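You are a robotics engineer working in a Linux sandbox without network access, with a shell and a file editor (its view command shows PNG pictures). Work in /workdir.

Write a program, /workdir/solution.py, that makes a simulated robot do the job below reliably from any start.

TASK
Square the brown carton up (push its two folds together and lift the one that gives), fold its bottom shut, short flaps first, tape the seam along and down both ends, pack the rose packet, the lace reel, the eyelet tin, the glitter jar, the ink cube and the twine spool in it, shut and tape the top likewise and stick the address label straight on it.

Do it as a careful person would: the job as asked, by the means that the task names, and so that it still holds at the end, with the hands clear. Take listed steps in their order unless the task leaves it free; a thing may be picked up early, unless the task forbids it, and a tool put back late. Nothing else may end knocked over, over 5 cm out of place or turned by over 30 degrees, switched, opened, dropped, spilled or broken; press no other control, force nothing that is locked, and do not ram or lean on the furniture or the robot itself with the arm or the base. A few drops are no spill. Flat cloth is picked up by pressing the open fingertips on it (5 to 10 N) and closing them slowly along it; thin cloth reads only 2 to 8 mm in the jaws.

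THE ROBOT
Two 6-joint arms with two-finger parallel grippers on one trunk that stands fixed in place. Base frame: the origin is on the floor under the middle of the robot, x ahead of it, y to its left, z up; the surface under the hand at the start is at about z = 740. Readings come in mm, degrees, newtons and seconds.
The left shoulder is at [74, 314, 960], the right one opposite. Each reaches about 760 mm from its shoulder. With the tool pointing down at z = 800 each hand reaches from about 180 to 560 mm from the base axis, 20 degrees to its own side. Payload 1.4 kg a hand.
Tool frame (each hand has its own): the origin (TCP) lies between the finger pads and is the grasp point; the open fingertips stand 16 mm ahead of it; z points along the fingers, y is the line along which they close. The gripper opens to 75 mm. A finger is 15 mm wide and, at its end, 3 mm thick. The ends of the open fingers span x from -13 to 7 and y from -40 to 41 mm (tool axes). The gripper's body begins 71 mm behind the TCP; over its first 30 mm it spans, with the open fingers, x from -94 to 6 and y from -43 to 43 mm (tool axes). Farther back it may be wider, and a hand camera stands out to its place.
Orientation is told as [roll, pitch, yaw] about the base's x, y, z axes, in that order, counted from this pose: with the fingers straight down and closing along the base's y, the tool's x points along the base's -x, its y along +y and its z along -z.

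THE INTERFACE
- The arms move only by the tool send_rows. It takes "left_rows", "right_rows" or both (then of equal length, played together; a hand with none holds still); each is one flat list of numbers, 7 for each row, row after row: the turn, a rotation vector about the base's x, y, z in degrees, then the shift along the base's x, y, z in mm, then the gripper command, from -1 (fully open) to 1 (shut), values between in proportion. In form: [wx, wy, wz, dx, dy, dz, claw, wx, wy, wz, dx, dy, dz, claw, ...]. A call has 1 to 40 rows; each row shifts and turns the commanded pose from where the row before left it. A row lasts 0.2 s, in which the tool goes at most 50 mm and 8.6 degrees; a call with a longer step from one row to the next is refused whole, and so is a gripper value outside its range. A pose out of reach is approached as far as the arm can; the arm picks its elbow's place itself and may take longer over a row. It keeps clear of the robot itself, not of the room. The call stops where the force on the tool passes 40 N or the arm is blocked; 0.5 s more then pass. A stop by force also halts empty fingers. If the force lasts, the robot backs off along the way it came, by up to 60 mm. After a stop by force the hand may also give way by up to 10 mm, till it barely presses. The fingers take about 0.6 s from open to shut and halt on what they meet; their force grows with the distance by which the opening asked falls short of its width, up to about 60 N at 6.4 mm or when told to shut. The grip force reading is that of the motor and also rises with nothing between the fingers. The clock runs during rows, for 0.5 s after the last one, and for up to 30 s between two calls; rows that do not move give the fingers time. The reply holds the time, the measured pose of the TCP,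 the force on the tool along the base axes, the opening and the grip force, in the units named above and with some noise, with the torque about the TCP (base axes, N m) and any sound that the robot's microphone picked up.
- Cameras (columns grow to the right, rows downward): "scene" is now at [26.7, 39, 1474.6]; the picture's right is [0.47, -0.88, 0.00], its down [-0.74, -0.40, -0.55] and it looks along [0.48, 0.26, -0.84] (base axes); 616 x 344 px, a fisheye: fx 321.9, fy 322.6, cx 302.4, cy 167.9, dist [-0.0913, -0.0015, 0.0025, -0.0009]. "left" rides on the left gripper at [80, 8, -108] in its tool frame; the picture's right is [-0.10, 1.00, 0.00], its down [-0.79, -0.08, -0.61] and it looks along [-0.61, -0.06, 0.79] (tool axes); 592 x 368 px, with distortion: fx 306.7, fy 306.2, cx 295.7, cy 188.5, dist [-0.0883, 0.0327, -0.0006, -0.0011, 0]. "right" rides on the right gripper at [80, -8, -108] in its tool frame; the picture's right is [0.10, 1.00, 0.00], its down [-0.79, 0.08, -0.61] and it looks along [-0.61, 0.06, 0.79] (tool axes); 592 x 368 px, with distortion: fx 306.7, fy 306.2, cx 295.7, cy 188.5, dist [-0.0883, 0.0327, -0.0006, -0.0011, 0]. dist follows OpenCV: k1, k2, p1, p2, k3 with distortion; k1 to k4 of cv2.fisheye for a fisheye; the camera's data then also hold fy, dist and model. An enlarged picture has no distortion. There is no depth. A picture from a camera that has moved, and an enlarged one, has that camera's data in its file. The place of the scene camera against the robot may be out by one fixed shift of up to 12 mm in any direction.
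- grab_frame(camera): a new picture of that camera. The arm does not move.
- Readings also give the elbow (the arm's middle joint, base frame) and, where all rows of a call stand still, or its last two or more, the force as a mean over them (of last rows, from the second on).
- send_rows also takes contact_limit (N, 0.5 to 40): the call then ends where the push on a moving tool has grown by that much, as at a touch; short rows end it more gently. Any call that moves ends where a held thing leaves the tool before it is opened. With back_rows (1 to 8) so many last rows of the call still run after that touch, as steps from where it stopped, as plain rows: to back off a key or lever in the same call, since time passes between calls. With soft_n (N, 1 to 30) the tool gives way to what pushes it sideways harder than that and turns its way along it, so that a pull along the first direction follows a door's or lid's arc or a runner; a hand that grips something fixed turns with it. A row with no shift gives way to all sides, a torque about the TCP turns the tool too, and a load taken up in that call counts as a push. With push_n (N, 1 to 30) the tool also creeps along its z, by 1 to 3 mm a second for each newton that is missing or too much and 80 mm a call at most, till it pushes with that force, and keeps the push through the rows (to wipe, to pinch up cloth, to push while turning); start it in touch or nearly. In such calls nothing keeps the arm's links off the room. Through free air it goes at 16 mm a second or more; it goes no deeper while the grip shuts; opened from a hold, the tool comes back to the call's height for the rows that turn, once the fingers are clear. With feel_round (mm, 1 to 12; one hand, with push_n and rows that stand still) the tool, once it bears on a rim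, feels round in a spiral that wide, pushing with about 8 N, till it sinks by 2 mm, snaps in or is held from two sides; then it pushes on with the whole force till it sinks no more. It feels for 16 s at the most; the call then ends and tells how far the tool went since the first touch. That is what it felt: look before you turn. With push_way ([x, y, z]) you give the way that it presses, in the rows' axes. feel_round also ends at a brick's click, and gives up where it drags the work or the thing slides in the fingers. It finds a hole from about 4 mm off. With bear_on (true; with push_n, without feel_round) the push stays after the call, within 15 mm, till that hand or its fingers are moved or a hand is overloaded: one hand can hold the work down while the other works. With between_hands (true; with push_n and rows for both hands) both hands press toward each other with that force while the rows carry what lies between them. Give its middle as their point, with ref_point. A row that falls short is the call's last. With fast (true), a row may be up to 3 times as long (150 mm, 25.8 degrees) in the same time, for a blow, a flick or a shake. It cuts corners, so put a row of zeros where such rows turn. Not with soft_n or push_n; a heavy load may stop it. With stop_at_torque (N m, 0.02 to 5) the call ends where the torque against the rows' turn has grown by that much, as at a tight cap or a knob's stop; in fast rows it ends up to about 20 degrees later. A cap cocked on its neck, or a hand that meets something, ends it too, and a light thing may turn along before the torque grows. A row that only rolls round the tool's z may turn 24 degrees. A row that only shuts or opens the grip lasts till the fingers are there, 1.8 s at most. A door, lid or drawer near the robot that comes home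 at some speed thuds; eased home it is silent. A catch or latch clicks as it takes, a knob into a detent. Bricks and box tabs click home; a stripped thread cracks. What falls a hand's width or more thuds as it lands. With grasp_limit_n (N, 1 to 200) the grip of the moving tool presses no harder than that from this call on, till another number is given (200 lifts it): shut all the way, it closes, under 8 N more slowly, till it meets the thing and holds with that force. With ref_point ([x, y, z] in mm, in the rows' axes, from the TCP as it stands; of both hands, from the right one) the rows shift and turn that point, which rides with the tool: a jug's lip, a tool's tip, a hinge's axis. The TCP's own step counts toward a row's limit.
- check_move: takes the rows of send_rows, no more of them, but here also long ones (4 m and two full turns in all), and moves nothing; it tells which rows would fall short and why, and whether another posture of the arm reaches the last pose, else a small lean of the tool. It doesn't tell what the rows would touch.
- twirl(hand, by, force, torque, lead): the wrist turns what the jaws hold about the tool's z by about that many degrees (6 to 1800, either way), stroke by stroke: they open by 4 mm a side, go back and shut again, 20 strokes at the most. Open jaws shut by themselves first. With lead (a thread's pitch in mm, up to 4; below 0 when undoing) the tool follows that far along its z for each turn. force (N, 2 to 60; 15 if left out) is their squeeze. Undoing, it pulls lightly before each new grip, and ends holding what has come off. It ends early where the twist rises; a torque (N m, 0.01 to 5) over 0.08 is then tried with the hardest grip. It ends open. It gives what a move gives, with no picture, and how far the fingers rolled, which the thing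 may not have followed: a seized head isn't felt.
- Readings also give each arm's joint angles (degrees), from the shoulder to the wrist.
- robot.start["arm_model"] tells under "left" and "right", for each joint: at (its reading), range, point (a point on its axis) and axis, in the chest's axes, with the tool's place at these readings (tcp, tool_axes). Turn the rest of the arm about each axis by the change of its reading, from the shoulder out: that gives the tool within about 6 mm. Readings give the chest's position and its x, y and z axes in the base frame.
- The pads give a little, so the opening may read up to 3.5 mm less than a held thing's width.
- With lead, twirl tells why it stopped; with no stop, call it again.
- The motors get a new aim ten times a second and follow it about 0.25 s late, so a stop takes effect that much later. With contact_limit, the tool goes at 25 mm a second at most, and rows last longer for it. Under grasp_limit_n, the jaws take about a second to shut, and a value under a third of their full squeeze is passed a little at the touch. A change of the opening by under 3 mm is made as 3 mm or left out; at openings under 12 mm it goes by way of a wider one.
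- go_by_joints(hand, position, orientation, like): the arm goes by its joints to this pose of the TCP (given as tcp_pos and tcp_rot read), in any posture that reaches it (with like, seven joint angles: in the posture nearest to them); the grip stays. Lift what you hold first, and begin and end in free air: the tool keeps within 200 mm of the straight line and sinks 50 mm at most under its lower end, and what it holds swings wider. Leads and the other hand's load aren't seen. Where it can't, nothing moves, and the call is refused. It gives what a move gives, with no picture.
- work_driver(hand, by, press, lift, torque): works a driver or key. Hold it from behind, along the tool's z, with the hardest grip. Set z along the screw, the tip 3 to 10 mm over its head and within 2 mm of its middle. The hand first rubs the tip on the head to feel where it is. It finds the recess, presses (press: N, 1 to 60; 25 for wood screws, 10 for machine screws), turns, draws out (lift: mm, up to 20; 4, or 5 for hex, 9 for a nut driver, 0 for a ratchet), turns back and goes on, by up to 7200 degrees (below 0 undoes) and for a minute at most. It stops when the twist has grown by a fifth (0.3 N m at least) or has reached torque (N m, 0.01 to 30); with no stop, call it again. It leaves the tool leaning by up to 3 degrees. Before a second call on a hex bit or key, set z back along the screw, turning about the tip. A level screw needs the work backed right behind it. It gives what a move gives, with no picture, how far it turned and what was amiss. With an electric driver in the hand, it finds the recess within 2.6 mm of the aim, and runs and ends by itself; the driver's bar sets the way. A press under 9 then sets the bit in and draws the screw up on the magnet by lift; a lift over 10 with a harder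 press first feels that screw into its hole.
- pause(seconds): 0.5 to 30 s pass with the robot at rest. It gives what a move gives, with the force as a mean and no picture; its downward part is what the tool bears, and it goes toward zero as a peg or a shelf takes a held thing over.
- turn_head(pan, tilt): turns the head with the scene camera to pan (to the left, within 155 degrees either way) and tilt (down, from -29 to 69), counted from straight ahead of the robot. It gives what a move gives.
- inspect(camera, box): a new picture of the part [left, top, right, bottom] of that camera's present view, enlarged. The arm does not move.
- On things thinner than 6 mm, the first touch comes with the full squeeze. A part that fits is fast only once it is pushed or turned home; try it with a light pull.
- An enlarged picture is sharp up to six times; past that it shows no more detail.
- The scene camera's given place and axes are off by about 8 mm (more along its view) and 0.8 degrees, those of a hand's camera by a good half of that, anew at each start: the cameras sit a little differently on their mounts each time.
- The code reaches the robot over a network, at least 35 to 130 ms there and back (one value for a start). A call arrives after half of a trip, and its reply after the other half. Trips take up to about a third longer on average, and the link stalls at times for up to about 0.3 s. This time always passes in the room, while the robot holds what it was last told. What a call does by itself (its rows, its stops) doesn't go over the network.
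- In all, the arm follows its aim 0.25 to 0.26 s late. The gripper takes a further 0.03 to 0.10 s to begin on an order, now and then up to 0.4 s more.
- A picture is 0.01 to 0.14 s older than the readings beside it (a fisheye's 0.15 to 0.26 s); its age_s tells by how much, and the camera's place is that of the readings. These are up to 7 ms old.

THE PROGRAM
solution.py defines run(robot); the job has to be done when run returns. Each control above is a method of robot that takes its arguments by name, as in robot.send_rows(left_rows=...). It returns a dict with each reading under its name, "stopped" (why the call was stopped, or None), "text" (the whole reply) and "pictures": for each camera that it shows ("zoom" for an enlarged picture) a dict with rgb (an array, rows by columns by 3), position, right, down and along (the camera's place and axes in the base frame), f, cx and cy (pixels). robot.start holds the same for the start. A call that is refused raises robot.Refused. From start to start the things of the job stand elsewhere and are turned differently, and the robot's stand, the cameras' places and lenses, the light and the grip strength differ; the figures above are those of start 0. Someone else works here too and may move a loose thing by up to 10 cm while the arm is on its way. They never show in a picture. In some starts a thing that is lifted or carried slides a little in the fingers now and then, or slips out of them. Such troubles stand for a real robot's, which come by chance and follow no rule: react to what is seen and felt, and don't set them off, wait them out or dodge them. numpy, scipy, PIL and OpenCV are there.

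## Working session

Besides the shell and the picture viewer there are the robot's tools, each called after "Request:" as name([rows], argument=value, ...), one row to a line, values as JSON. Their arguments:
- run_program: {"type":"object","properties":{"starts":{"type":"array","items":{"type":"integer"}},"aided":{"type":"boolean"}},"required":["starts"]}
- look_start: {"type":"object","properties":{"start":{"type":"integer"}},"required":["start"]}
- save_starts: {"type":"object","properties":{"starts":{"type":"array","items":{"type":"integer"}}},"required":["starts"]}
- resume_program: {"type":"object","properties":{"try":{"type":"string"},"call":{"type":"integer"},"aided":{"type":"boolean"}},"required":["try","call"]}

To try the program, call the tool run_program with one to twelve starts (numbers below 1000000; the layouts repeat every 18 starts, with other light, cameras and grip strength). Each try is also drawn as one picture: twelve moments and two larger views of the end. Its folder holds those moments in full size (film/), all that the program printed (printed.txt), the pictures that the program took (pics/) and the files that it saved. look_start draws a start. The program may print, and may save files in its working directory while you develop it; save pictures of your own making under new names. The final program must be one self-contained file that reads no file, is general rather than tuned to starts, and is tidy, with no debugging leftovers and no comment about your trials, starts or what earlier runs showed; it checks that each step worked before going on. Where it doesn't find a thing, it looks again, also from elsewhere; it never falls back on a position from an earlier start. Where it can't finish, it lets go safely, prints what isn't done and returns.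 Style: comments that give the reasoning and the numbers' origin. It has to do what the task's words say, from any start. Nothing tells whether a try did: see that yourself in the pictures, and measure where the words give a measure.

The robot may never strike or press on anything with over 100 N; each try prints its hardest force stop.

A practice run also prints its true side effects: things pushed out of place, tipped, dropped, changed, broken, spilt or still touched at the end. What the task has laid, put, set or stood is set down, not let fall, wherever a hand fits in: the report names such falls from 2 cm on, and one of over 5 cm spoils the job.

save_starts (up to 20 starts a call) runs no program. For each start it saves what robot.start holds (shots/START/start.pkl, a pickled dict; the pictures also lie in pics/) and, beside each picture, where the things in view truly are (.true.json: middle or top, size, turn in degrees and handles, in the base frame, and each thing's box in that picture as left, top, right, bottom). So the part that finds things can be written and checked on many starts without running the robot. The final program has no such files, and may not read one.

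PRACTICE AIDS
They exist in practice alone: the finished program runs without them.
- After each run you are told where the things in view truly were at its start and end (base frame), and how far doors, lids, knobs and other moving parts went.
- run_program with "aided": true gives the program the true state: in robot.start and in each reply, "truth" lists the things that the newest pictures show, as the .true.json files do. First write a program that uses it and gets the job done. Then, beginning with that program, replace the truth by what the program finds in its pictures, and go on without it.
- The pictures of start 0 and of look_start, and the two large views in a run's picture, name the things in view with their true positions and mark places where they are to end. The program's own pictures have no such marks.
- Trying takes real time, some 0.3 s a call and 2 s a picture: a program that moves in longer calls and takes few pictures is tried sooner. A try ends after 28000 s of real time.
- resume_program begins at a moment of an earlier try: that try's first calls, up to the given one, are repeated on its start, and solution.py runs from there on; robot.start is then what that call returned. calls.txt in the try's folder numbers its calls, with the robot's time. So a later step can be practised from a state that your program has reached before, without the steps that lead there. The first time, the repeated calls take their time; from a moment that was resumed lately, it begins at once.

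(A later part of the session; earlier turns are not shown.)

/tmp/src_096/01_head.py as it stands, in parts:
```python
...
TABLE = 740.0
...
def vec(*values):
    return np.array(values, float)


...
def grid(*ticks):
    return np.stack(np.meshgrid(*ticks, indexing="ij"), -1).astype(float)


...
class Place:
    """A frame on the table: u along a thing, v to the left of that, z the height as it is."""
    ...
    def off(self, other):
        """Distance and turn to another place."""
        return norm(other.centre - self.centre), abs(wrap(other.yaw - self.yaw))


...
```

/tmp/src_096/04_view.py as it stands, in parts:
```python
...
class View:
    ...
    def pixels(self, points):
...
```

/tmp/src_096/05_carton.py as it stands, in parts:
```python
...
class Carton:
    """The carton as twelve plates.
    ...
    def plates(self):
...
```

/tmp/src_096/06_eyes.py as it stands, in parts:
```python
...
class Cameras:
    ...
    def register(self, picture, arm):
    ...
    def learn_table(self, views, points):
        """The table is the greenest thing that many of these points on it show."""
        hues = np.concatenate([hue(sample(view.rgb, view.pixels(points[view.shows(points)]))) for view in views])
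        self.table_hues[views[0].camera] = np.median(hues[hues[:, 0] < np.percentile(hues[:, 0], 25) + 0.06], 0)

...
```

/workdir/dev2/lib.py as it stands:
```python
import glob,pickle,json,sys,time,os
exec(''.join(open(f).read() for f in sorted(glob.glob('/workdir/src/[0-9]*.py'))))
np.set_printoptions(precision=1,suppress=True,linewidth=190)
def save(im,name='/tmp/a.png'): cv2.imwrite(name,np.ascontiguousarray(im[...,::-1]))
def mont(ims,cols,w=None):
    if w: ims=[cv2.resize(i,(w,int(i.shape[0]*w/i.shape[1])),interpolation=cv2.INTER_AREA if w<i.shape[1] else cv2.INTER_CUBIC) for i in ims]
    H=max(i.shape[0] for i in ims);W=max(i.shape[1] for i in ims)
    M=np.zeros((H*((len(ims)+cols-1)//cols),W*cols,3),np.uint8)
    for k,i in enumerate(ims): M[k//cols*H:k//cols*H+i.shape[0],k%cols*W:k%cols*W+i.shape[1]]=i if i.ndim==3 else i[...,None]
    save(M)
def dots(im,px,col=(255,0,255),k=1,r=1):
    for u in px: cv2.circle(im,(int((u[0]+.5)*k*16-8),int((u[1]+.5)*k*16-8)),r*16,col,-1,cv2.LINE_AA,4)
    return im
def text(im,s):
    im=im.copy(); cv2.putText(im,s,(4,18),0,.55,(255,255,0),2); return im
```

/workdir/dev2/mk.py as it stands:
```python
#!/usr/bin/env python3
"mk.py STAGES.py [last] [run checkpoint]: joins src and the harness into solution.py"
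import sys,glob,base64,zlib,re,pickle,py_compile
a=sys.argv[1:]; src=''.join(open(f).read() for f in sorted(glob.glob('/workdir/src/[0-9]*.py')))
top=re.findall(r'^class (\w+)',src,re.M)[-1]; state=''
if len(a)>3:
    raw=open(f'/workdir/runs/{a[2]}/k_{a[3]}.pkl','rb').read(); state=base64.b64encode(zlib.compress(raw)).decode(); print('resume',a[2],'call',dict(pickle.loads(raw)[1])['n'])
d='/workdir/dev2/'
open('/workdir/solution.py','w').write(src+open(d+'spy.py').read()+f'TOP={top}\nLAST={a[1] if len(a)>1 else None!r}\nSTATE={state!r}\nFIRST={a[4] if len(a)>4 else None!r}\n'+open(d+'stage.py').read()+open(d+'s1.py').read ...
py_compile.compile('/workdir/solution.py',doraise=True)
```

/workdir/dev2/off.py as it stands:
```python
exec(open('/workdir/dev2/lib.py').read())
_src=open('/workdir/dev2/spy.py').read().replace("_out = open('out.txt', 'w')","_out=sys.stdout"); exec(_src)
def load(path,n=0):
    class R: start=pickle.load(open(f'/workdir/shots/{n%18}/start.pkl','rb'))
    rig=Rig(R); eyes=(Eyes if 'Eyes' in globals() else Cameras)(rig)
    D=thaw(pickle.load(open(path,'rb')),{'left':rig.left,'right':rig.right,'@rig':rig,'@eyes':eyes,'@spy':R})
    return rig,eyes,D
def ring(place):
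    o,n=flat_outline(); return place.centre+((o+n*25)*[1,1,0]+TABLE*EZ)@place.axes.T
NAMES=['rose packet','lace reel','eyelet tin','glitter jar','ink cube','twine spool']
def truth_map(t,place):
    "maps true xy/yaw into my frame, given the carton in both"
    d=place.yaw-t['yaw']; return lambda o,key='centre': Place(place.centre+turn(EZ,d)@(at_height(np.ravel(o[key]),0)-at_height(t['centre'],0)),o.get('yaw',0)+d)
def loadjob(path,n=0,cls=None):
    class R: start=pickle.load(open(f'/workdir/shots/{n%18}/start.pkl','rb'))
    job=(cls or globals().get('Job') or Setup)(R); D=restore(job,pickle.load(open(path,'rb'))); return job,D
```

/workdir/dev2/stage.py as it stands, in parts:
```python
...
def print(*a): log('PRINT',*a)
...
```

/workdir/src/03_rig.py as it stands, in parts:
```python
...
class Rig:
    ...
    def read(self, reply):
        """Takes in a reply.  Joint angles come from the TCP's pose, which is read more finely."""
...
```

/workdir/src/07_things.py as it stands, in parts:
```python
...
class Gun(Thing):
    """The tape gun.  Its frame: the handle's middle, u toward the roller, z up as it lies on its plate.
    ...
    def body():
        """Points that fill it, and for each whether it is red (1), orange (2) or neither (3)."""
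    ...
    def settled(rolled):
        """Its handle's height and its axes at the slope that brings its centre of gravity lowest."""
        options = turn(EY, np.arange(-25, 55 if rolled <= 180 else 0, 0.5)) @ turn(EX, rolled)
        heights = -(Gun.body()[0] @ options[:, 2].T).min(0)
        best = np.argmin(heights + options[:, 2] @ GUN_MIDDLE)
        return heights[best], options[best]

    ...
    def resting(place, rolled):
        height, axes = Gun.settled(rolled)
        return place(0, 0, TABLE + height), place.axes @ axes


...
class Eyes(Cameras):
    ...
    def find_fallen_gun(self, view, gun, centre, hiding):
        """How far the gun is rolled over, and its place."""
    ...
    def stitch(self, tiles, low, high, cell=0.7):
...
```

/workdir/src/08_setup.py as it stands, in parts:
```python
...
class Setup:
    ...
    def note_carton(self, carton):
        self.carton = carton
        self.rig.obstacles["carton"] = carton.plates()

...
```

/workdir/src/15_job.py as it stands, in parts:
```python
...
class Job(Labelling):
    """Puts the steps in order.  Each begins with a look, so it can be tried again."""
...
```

```bash
cd /workdir/dev2; sed -n 130,200p ../src/09_handling.py; cat ../src/04_view.py | sed -n 1,84p; cat > g1.py <<'EOF'
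exec(open('/workdir/dev2/off.py').read())
def scene(run,n,tiles,cy):
    class R: start=pickle.load(open(f'/workdir/shots/{n%18}/start.pkl','rb'))
    job=Job(R); e=job.eyes; d=f'/workdir/runs/{run}_start{n}/pics/'
    def V(f):
        p=json.load(open(f[:-4]+'.json')); p['rgb']=cv2.imread(f)[...,::-1].copy(); return e.register(p,None)
    e.latest['scene']=V(sorted(glob.glob(d+'*_scene.png'))[-1])
    spots=grid(np.arange(300,620,10),np.arange(-500,360,10),[TABLE]); e.learn_table([e.latest['scene']],spots.reshape(-1,3))
    vs=[V(d+f'{t}_zoom.png') for t in tiles]
    job.note_carton(Carton(Place(vec(392,cy,0),0),short=(90,90),long=(53,53)))
    return job,vs,e.stitch(vs,(170,-820),(830,-60))
if __name__=='__main__' and len(sys.argv)>1:
  ims=[]
  for r in (0,90,180,270,-90): h,a=Gun.settled(r); print(r,h,np.degrees(np.arcsin(-a[2,0])))
  for n,t,cy in ((204,range(387,391),-19),(206,range(409,413),-51)):
    job,vs,view=scene(113,n,t,cy); t0=time.time()
    try: print(job.eyes.find_fallen_gun(view,job.gun,vec(420,-430,0),job.carton.plates()))
    except Trouble as x: print(x)
    print(time.time()-t0,[(round(s,2),p.centre[:2],p.yaw,r) for s,p,r in job.eyes.found])
    s,p,r=max(job.eyes.found,key=lambda m:m[0]); o,a=Gun.resting(p,r); im=np.ascontiguousarray(view.rgb.astype(np.uint8)); pts,parts=Gun.body()
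    ims.append(dots(im,view.pixels(o+pts[::37]@a.T)))
  mont(ims,2,900)
EOF
python3 g1.py 1
```

```text
            raise Trouble(f"the {grasp.thing.name} slipped out of the fingers")

    def let_go(self, grasp):
        arm = grasp.arm
        self.rig.grip(arm, grasp.opening)
        arm.release()
        if arm.aim.tip[2] < TABLE + 40 and not self.rig.move(arm, arm.aim.back(HOVER - 15), may_stop=True):
            self.rig.leave(arm, EZ, 45)

    def put(self, grasp, place):
        """Carries a held thing to a place on the table and sets it down."""
        rig, arm, aim = self.rig, grasp.arm, grasp.at(place)
        rig.travel(arm, aim.shifted(50 * EZ))
        self.check_hold(grasp)
        rig.move(arm, aim.shifted(8 * EZ))
        rig.move(arm, aim.shifted(-EZ), step=3)
        self.let_go(grasp)
        self.note(grasp.thing, place)

    def pressing(self, place, spot, yaw, pitch):
        """The aim for both fingertips to lie on a spot (u, v, z) of a thing at a place."""
        axes = leaning(heading(place.yaw + yaw), pitch)
        return Aim(place(*spot) - 7 * axes[:, 0], axes)

    def plan_drag(self, arm, start, end, spots):
        """The spot, yaw and lean with which a hand best drags the carton; None if there are none."""
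        outward = np.mean([yaw_of(place.centre - arm.points[0]) - place.yaw for place in (start, end)])
        best = (-np.inf, None)
        # Upright, the hand is too stiff to keep a pressure; past 40 degrees its pads are off the board.
        for hold in itertools.product(spots, outward + vec(0, -20, 20, -40, 40), (40, 30, 20)):
            aims = [self.pressing(place, *hold) for place in (start, end)]
            aims += [aims[0].toward(aims[1], 0.5)] + [aim.back(60) for aim in aims]
            room = self.fits(arm, aims, FULL_OPEN, ["carton"])
            if room > 1 and min(room, 12) + hold[2] / 8 > best[0]:
                best = min(room, 12) + hold[2] / 8, hold
        return best[1]

    def drag(self, arm, start, end, hold, force):
        """Presses on a thing with both fingertips and slides it; they grip better than the table."""
        rig = self.rig
        first, last = (self.pressing(place, *hold) for place in (start, end))
        rig.move(arm, first.shifted(8 * EZ))
        rig.settle(arm, within=1.5)
        height = rig.bear(arm, first, -force * EZ)[2] * EZ
        pull = 0.4 * force * unit(last.tip - first.tip + 1e-6)
        rig.move(arm, *[aim.shifted(height).pushing(pull - force * EZ) for aim in (first, last)], step=8, rest=1)
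        rig.push_home(arm, force)
        rig.lift_off(arm, 20 * EZ - 45 * last.axes[:, 2])

    def room_at(self, thing, points, radius):
        """Gaps that a disc at each of some points on the table leaves to everything else."""
        terrain = self.rig.terrain
        room = np.minimum(terrain.distance(points), terrain.read(terrain.to_edge, points) + 15)
        for name, blocks in self.rig.obstacles.items():
            for block in blocks if name != thing.name else ():
                room = np.minimum(room, block.distance(points))
        return room - radius

    def plan_move(self, thing, keep_out):
        """A grasp, and a free place outside some blocks where the left hand can take it again."""
        def rooms(points, radius):
            return self.room_at(thing, points, radius), np.min([block.distance(points) for block in keep_out], 0) - radius

        spots = grid(np.arange(225, 680, 8), np.arange(0, 580, 8), [TABLE + 10]).reshape(-1, 3)
        room, outside = rooms(spots, thing.size[1] / 2)
        stretch = np.maximum(norm(at_height(self.left.points[0], TABLE) - spots) - 450, 0)
        # Just enough room for fingers is best: that leaves the most for the things to come.
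        spare = room - 30 - (thing.radius - thing.size[1] / 2) / 2
        cost = (np.maximum(-2 * spare, 0.1 * spare) + stretch / 5 + norm(spots - thing.place.centre) / 60
                + np.maximum(45 - outside, 0) / 4)
        usable = (room > 14) & (outside > 3)


# ------------------------------------------------------------------------------- pictures

def sample(image, pixels):
    flat = np.clip(pixels.reshape(-1, 2), -9999, 9999).astype(np.float32)
    padded = np.resize(flat, (1 + len(flat) // 1000, 1000, 2))       # remap wants a small grid
    values = cv2.remap(image, padded, None, cv2.INTER_LINEAR, borderMode=cv2.BORDER_REPLICATE)
    return values.reshape(-1, *image.shape[2:])[:len(flat)].reshape(pixels.shape[:-1] + image.shape[2:])


def hue(rgb):
    """Logarithms of red to green and of green to blue, which shade leaves alone, and of green."""
    logs = np.log(rgb.astype(np.float32) + 4)
    return np.concatenate([logs[..., :2] - logs[..., 1:], logs[..., 1:2]], -1)


def fit(residuals, values, spreads, scale, start=None, rounds=3):
    """Robust Gauss-Newton.  Values are drawn to `start` (or zero) as their spreads allow."""
    start = np.zeros(len(values)) if start is None else start
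    for _ in range(rounds):
        r = residuals(values)
        slopes = np.array([(residuals(values + 1e-3 * nudge) - r) / 1e-3
                           for nudge in np.diag(spreads)]).T
        weights = 1 / (1 + (r / scale)**2)**2 / scale**2
        values = values - spreads * np.linalg.solve(
            slopes.T @ (slopes * weights[:, None]) + np.eye(len(values)),
            slopes.T @ (weights * r) + (values - start) / spreads)
    return values


class View:
    """A picture with its camera's lens and pose (axes: right, down, along)."""

    def __init__(self, picture):
        self.rgb = np.asarray(picture["rgb"])
        self.position = vec(*picture["position"])
        u, _, v = np.linalg.svd(np.c_[picture["right"], picture["down"], picture["along"]])
        self.axes = u @ v
        self.focal = vec(picture["f"], picture.get("fy", picture["f"]))
        self.middle = vec(picture["cx"], picture["cy"])
        self.fisheye = picture.get("model") == "fisheye"
        self.bends = np.array(picture.get("dist", [0] * 5), float)
        self.size = vec(*self.rgb.shape[1::-1])

    def moved(self, rotation, shift):
        """The same picture after the camera's pose has been put through a rigid motion."""
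        view = copy.copy(self)
        view.position, view.axes = rotation @ self.position + shift, rotation @ self.axes
        return view

    def nudged(self, values):
        """The same picture with the camera shifted, and turned where it stands."""
        view = copy.copy(self)
        view.position, view.axes = self.position + values[:3], spin(values[3:]) @ self.axes
        return view

    def pixels(self, points):
        local = (points - self.position) @ self.axes
        depth = np.maximum(local[..., 2], 0.4 * norm(local))   # keeps far-out points off the picture
        x, y, k = local[..., 0] / depth, local[..., 1] / depth, self.bends
        r2 = x * x + y * y
        if self.fisheye:
            t = np.arctan(np.sqrt(r2))
            gain = t * np.polyval([k[3], k[2], k[1], k[0], 1], t * t) / (np.sqrt(r2) + 1e-12)
            x, y = x * gain, y * gain
        else:
            gain = np.polyval([k[4], k[1], k[0], 1], r2)
            x, y = (x * gain + 2 * k[2] * x * y + k[3] * (r2 + 2 * x * x),
                    y * gain + 2 * k[3] * x * y + k[2] * (r2 + 2 * y * y))
        return np.stack([x, y], -1) * self.focal + self.middle

    def rays(self, pixels):
        points = ((np.asarray(pixels, float) - self.middle) / self.focal).reshape(-1, 1, 2)
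        if self.fisheye:
            points = cv2.fisheye.undistortPoints(points, np.eye(3), self.bends)
        elif self.bends.any():
            points = cv2.undistortPointsIter(points, np.eye(3), self.bends, None, None, (3, 20, 1e-7))
        return unit(np.c_[points.reshape(-1, 2), np.ones(len(points))] @ self.axes.T)

    def shows(self, points, border=5):
        pixels = self.pixels(points)
        ahead = unit(points - self.position) @ self.axes[:, 2] > 0.45
        return ahead & ((pixels > border) & (pixels < self.size - 1 - border)).all(-1)
0 29.0 -0.0
90 17.94788966605268 -6.5
180 29.000000000000004 -0.0
270 31.819244202280256 -21.000000000000004
-90 166.89221338226122 49.00000000000001
(270, <__main__.Place object at 0x7f92548a8670>)
3.0304341316223145 [(np.float32(0.35), array([ 507., -727.]), 167.0, 0), (np.float32(0.45), array([ 534., -304.]), 161.5, 90), (np.float32(0.26), array([ 576., -316.]), 350.0, 180), (np.float32(0.56), array([ 546., -304.]), 161.0, 270), (np.float32(0.19), array([ 471., -232.]), 190.5, -90)]
the tape gun is not to be seen
2.9268524646759033 [(np.float32(0.31), array([ 312., -748.]), 329.0, 0), (np.float32(0.2), array([ 264., -688.]), 6.0, 90), (np.float32(0.29), array([ 531., -700.]), 235.5, 180), (np.float32(0.14), array([ 648., -142.]), 206.0, 270), (np.float32(0.06), array([ 648., -181.]), 273.0, -90)]
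```

View /tmp/a.png

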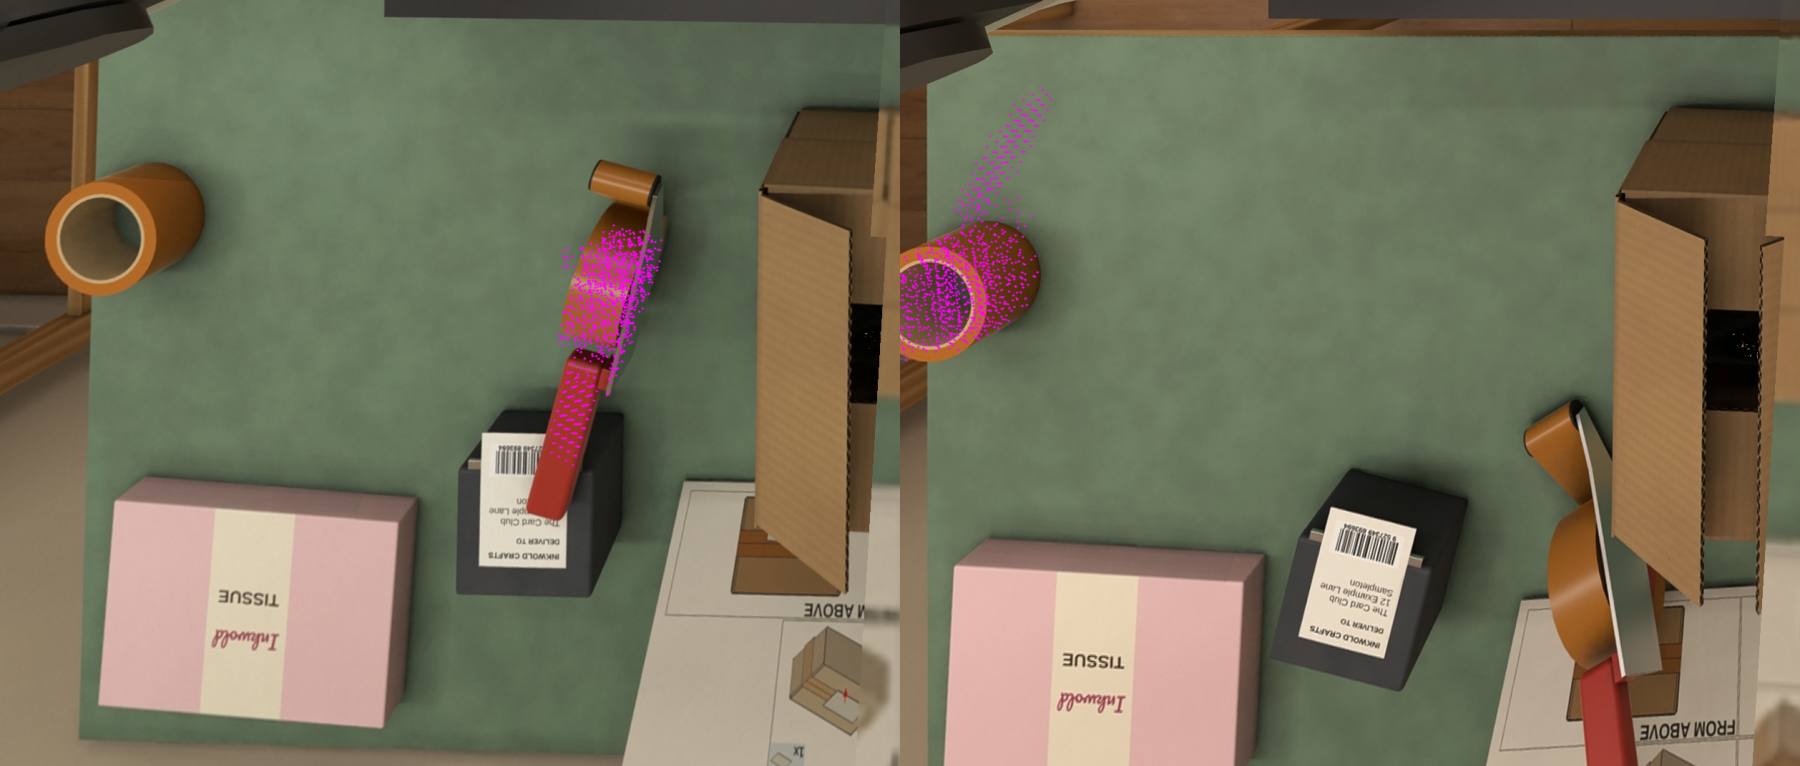

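```bash
cd /workdir/dev2; cat mkx.py x4.py stage.py; sed -n 1,200p spy.py | head -90; grep -n "rolled\|plan_drag\|self.drag" ../src/*.py | grep -v "^../src/12_tape\|^../src/07"
```

```text
import sys,os,base64,zlib
os.system('./mk.py '+sys.argv[1])
S={n:base64.b64encode(zlib.compress(open(f'/workdir/runs/096_start{n}/k_fail.pkl','rb').read())).decode() for n in (27,28)}
open('/workdir/solution.py','a').write(f'STATES={S!r}\n'+'\n'.join(sys.argv[2:])+'\n')
import zlib
def run(robot):
    spy=Spy(robot); job=Dev(spy); t0=time.time()
    restore(job,pickle.loads(zlib.decompress(base64.b64decode(STATES[28]))))
    rig,arm,grip,gun=job.rig,job.right,TAPING_GRIP,job.gun
    rig.read(robot.start); job.note_carton(job.carton.but(long=(90,90),short=(92,92))); rig.obstacles['tape gun']=[]
    for a in rig.arms: rig.forget_aim(a); a.jaws=0
    arm.take(job.gun,grip.cargo()); arm.aim=grip.rolling(*job.roller_at(-165,40,62)); arm.aim=grip.at(*grip.gun_in(arm.pose))
    rig.restate(arm,arm.command(arm.joints,arm.aim)); job.passes,job.taped,job.rolling=0,False,9
    try:
        job.attempt(job.lay_gun,grip,job.gun_rest,tries=1)
        job.attempt(job.turn_over); checkpoint(job,'over')
        job.attempt(job.bring,180,job.work)
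        # lean the left long flap in, the right hand holding the carton
        for a,(aim,) in job.on_longs(rig.arms,[0],40).items(): rig.travel(a,aim,0)
        rig.follow(job.on_longs(rig.arms,[0,10,BEND]),step=6); rig.wait(4); job.mark('bent'); rig.follow(job.on_longs(rig.arms,[0],40)); rig.park(); job.mark('left')
        real=job.reel_in_hand; n=[0]
        def fake():
            n[0]+=1
            return real()+(10 if n[0]==FAKE else 0)
        job.reel_in_hand=fake
        hold=job.hold_shut; k=[0]
        crease=job.crease_longs
        def crease_and_shove():
            crease(); job.see_longs(); job.slide_to(Place(vec(350,-30,0),-45))
        job.crease_longs=crease_and_shove
        job.shut_and_tape(vec(WORK_X+12,28,0)); log('OK real %.0f'%(time.time()-t0))
    except Exception: log('\n'.join([l[:200] for l in traceback.format_exc().splitlines() if l.startswith('  File') or not l.startswith(' ')][-6:])); job.mark('fail'); checkpoint(job,'fail')
TRIES=2
ABBR=lambda n:''.join(w[0] for w in n.split()[2:])
_follow=Rig.follow
def follow(s,paths,**k):
    try: return _follow(s,paths,**k)
    finally:
        if VERBOSE[0]: log('    f',s.robot.n,*[f'{a.name[0]} {a.aim.tip} F{a.aim.force} lag{a.lag} read{vec(*s.reply[a.name+"_wrist_force"]).round()} w{a.width}' for a in paths],*s.sounds[follow.n:]); follow.n=len(s.sounds)
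follow.n=0; Rig.follow=follow; VERBOSE=[False]
def loud(f):
    def g(j):
        VERBOSE[0]=True
        try: f(j)
        finally: VERBOSE[0]=False
    return g
class Dev(TOP):
    pics=0
    def mark(s,word):
        spy=s.rig.robot
        if not spy.truth: log('  @',word,spy.n); return
        r=spy.grab_frame(camera='scene'); cv2.imwrite(f'm{spy.n:03d}_{word}.png',r['pictures']['scene']['rgb'][...,::-1]); c=spy.now.get('brown carton')
        log('  @',word,spy.n,'t%.0f'%spy.clock,*((c['centre'],c['yaw'],c['tilt']) if c else ()),*['%s=%g'%(ABBR(k),t['now']) for k,t in spy.now.items() if k.startswith('brown carton') and 'now' in t and abs(t['now'])>2 and k[13:]!='back wall'],
            *[f'| {a.name[0]} {a.lag} F{vec(*s.rig.reply[a.name+"_wrist_force"]).round()} w{a.width}' for a in s.rig.arms if np.abs(a.joints-PARKED).max()>6])
    def see_flat_carton(s):
        p=super().see_flat_carton(); log('  flat',p.centre[:2],round(p.yaw,1),s.rig.robot.now.get('brown carton',{}).get('centre')); return p
    def see_carton(s,*a,**k):
        expected=s.carton
        try: c=super().see_carton(*a,**k)
        finally:
            if hasattr(s.eyes,'seen'):
                v,px,good=s.eyes.seen; im=v.rgb.copy()
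                for p,g in zip(px,good): cv2.circle(im,(int(p[0]+.5),int(p[1]+.5)),1,(0,255,255) if g else (255,0,0),-1)
                cv2.imwrite(f'c{s.rig.robot.n:03d}.png',im[...,::-1]); pickle.dump(freeze(dict(view=v,expected=expected,a=a,hues=s.eyes.table_hues,q=[x.reading for x in s.rig.arms])),open(f'c{s.rig.robot.n:03d}.pkl','wb')); del s.eyes.seen
        log('  see',s.rig.robot.n,c.place.centre[:2],'%.1f corner %.1f'%(c.place.yaw,c.corner),vec(*c.short),vec(*c.long),'on end'*c.on_end,'score %.2f'%s.eyes.score,'off %.0f %.0f'%expected.place.off(c.place)); s.mark('seen'); return c
    def pick(s,g):
        ok=super().pick(g); log('  pick',g.thing.name,g.arm.name,g.pitch,ok,g.arm.width,'score %.2f'%s.eyes.score,s.rig.robot.n); return ok
    def attempt(s,step,*a,**k):
        r=super().attempt(step,*a,**k); log(' ok',step.__name__,s.rig.robot.n,'t%.0f'%s.rig.robot.clock); return r
    def withdraw(s):
        log(*[l.strip()[19:60] for l in traceback.format_exc().splitlines() if l.startswith('  File')][1:]); s.mark('trouble'); super().withdraw()
    def still_there(s,arm,thing):
        old=thing.place; ok=super().still_there(arm,thing)
        if not ok or thing is s.gun: log('  still',thing.name,ok,'score %.2f'%s.eyes.score,'off %.0f %.0f'%old.off(thing.place))
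        return ok
    def survey(s):
        super().survey(); pickle.dump(freeze(s.view),open('survey.pkl','wb'))
    def taped_share(s):
        r=super().taped_share(); log('  tape share %.2f'%r,'rips',s.rig.heard('rip')); return r
    def put(s,g,p): super().put(g,p); log('  put',p.centre[:2])
    def drag(s,arm,a,b,*k): log('  drag',a.centre[:2],round(a.yaw,1),b.centre[:2],round(b.yaw,1),k); loud(lambda j:TOP.drag(s,arm,a,b,*k))(s)
def print(*a): log('PRINT',*a)
def checkpoint(job,name):
    drop=lambda d,*k:{a:b for a,b in d.items() if a not in k}
    e=drop(vars(job.eyes),'seen'); e['latest']={}
    S=dict(job=drop(vars(job),'views','view'),rig=drop(vars(job.rig),'reply'),eyes=e,arms=[vars(a) for a in job.rig.arms],n=job.rig.robot.n,name=name,truth=job.rig.robot.truth)
    pickle.dump(freeze(S),open(f'k_{name}.pkl','wb')); log('==',name,'call',S['n'],'t%.0f'%job.rig.robot.clock)
def play(robot,stages):
    spy=Spy(robot); job=Dev(spy); t0=time.time(); first=0
    if STATE: import zlib; D=restore(job,pickle.loads(zlib.decompress(base64.b64decode(STATE)))); spy.n=D['n']
    stages=stages(job)
    if STATE:
        first=[k for k,_ in stages].index(FIRST) if FIRST else [k for k,_ in stages].index(D['name'])+1
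    try:
        for name,f in stages[first:]:
            f(job); checkpoint(job,name)
            if name==LAST: break
    except Exception: log('\n'.join([l[:200] for l in traceback.format_exc().splitlines() if l.startswith('  File') or not l.startswith(' ')][-6:])); job.mark('fail'); checkpoint(job,'fail')
    log('real %.0f'%(time.time()-t0))
def _look(s,word):
    v=s.eyes.take(s.right); n=s.rig.robot.n; cv2.imwrite(f'h{n:03d}_{word}.png',v.rgb[...,::-1]); t=s.rig.robot.now.get('red tape gun')
    pickle.dump(freeze(dict(view=v,pose=s.right.pose,gun=t,hues=s.eyes.table_hues)),open(f'h{n:03d}.pkl','wb'))
    log('  look',word,n,'lag',s.right.lag,'w',s.right.width,*((t['centre'],t['handles'],t['yaw'],t['tilt']) if t else ()))
def _rolled(s,grip,u,z,e,F,drift):
    O,G=grip.gun_in(s.right.pose); p=s.seam(); d=(O+G@ROLLER-p(0,0,s.carton.top))@p.axes; r=s.rig
    log('   %3d %6.1f %5.1f %2d %-8s-> u %6.1f v %4.1f z %5.1f e %4.1f'%(r.robot.n,u,z,e,F,*d,np.degrees(np.arcsin(-G[2,0]))),drift,'L',s.left.lag.round(),*[l.split('heard')[1] for l in r.sounds[_rolled.n:]]); _rolled.n=len(r.sounds)
_rolled.n=0; Dev.look=_look; Dev.rolled=_rolled
def _packed(s,thing,v,found):
    n=s.rig.robot.n; cv2.imwrite(f'p{n:03d}.png',v.rgb[...,::-1]); box=s.crosswise(); T=s.rig.robot.now
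    pickle.dump(freeze(dict(view=v,box=box,truth=T,hues=s.eyes.table_hues,name=thing.name)),open(f'p{n:03d}.pkl','wb'))
    c=T.get('brown carton inside'); log('  found',thing.name,n,found and (found.centre-box.centre)@box.axes,'score %.2f'%s.eyes.score)
    if c: o=Place(vec(*(c.get('centre') or c.get('top'))),-90+wrap(c['yaw']+90,180)); log('  truly',*[f"| {i.name[-4:]} {(vec(*T[i.name]['centre'])-o(0,0,FLOOR+i.height/2))@o.axes} {T[i.name]['tilt']}" for i in s.items if i.name in T and norm((T[i.name]['centre']-o.centre)[:2])<130])
Dev.packed=_packed


# ---- dev harness
import pickle, builtins, time, base64, traceback, json
np.set_printoptions(precision=1, suppress=True, linewidth=200)
_out = open('out.txt', 'w')
def log(*a): builtins.print(*a, file=_out, flush=True)
class Spy:
    def __init__(s, robot, n=0):
        s.robot, s.n, s.start, s.Refused = robot, n, robot.start, robot.Refused
        s.truth, s.clock, s.now = {}, robot.start.get('clock', 0), {}; s.note(robot.start)
    def note(s, r):
        if r.get('truth'):
            s.now = {t['name']: t for t in r['truth']}; s.truth.update(s.now)
        s.clock = r.get('clock', s.clock)
        for l in r.get('text', '').split('\n'):
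            if 'out of reach' in l: log('   !', s.n, l[:160])
        if r.get('stopped'): log('   ! stopped', s.n, str(r['stopped'])[:100])
    def __getattr__(s, name):
        f = getattr(s.robot, name)
        def call(**k):
            s.n += 1; r = f(**k); s.note(r); return r
        return call
def freeze(o):
    if isinstance(o, Spy): return ('@spy',)
    if isinstance(o, Arm): return ('@arm', o.name)
    if isinstance(o, Rig): return ('@rig',)
    if type(o).__name__ in ('Cameras', 'Eyes', 'TrueEyes'): return ('@eyes',)
    if isinstance(o, functools.partial): return None
    if isinstance(o, dict): return ('@dict', [(freeze(k), freeze(v)) for k, v in o.items()])
    if isinstance(o, (list, tuple)): return ('@list' if isinstance(o, list) else '@tuple', [freeze(v) for v in o])
    if hasattr(o, '__dict__') and type(o).__name__ in globals(): return ('@obj', type(o).__name__, freeze(vars(o)))
    return o
def thaw(o, refs):
    if not isinstance(o, tuple): return o
    if o[0] == '@dict': return {thaw(k, refs): thaw(v, refs) for k, v in o[1]}
    if o[0] == '@list': return [thaw(v, refs) for v in o[1]]
    if o[0] == '@tuple': return tuple(thaw(v, refs) for v in o[1])
    if o[0] == '@obj':
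        x = object.__new__(globals()[o[1]]); vars(x).update(thaw(o[2], refs)); return x
    return refs[o[-1]]
def restore(job, frozen):
    rig=job.rig; D=thaw(frozen,{'left':rig.left,'right':rig.right,'@rig':rig,'@eyes':job.eyes,'@spy':rig.robot})
    fresh={t.name:t for t in things_of_the_job()}
    for t in D['job']['items']+[D['job']['gun'],D['job']['label']]: p=t.place; vars(t).update(vars(fresh[t.name])); t.place=p
    vars(job).update(D['job']); vars(rig).update(D['rig']); vars(job.eyes).update(D['eyes'])
    for a,v in zip(rig.arms,D['arms']): vars(a).update(v)
    return D
../src/09_handling.py:12:    It may come down turned by `skew` and rolled by `roll`; the closing jaws then square the thing up.
../src/09_handling.py:154:    def plan_drag(self, arm, start, end, spots):
../src/10_flat.py:83:            hold = self.plan_drag(arm, place, goal, spots)
../src/10_flat.py:87:            self.drag(arm, place, goal, hold, 8)
../src/11_fold.py:206:        self.drag(self.left, place, goal, hold, 12)
```

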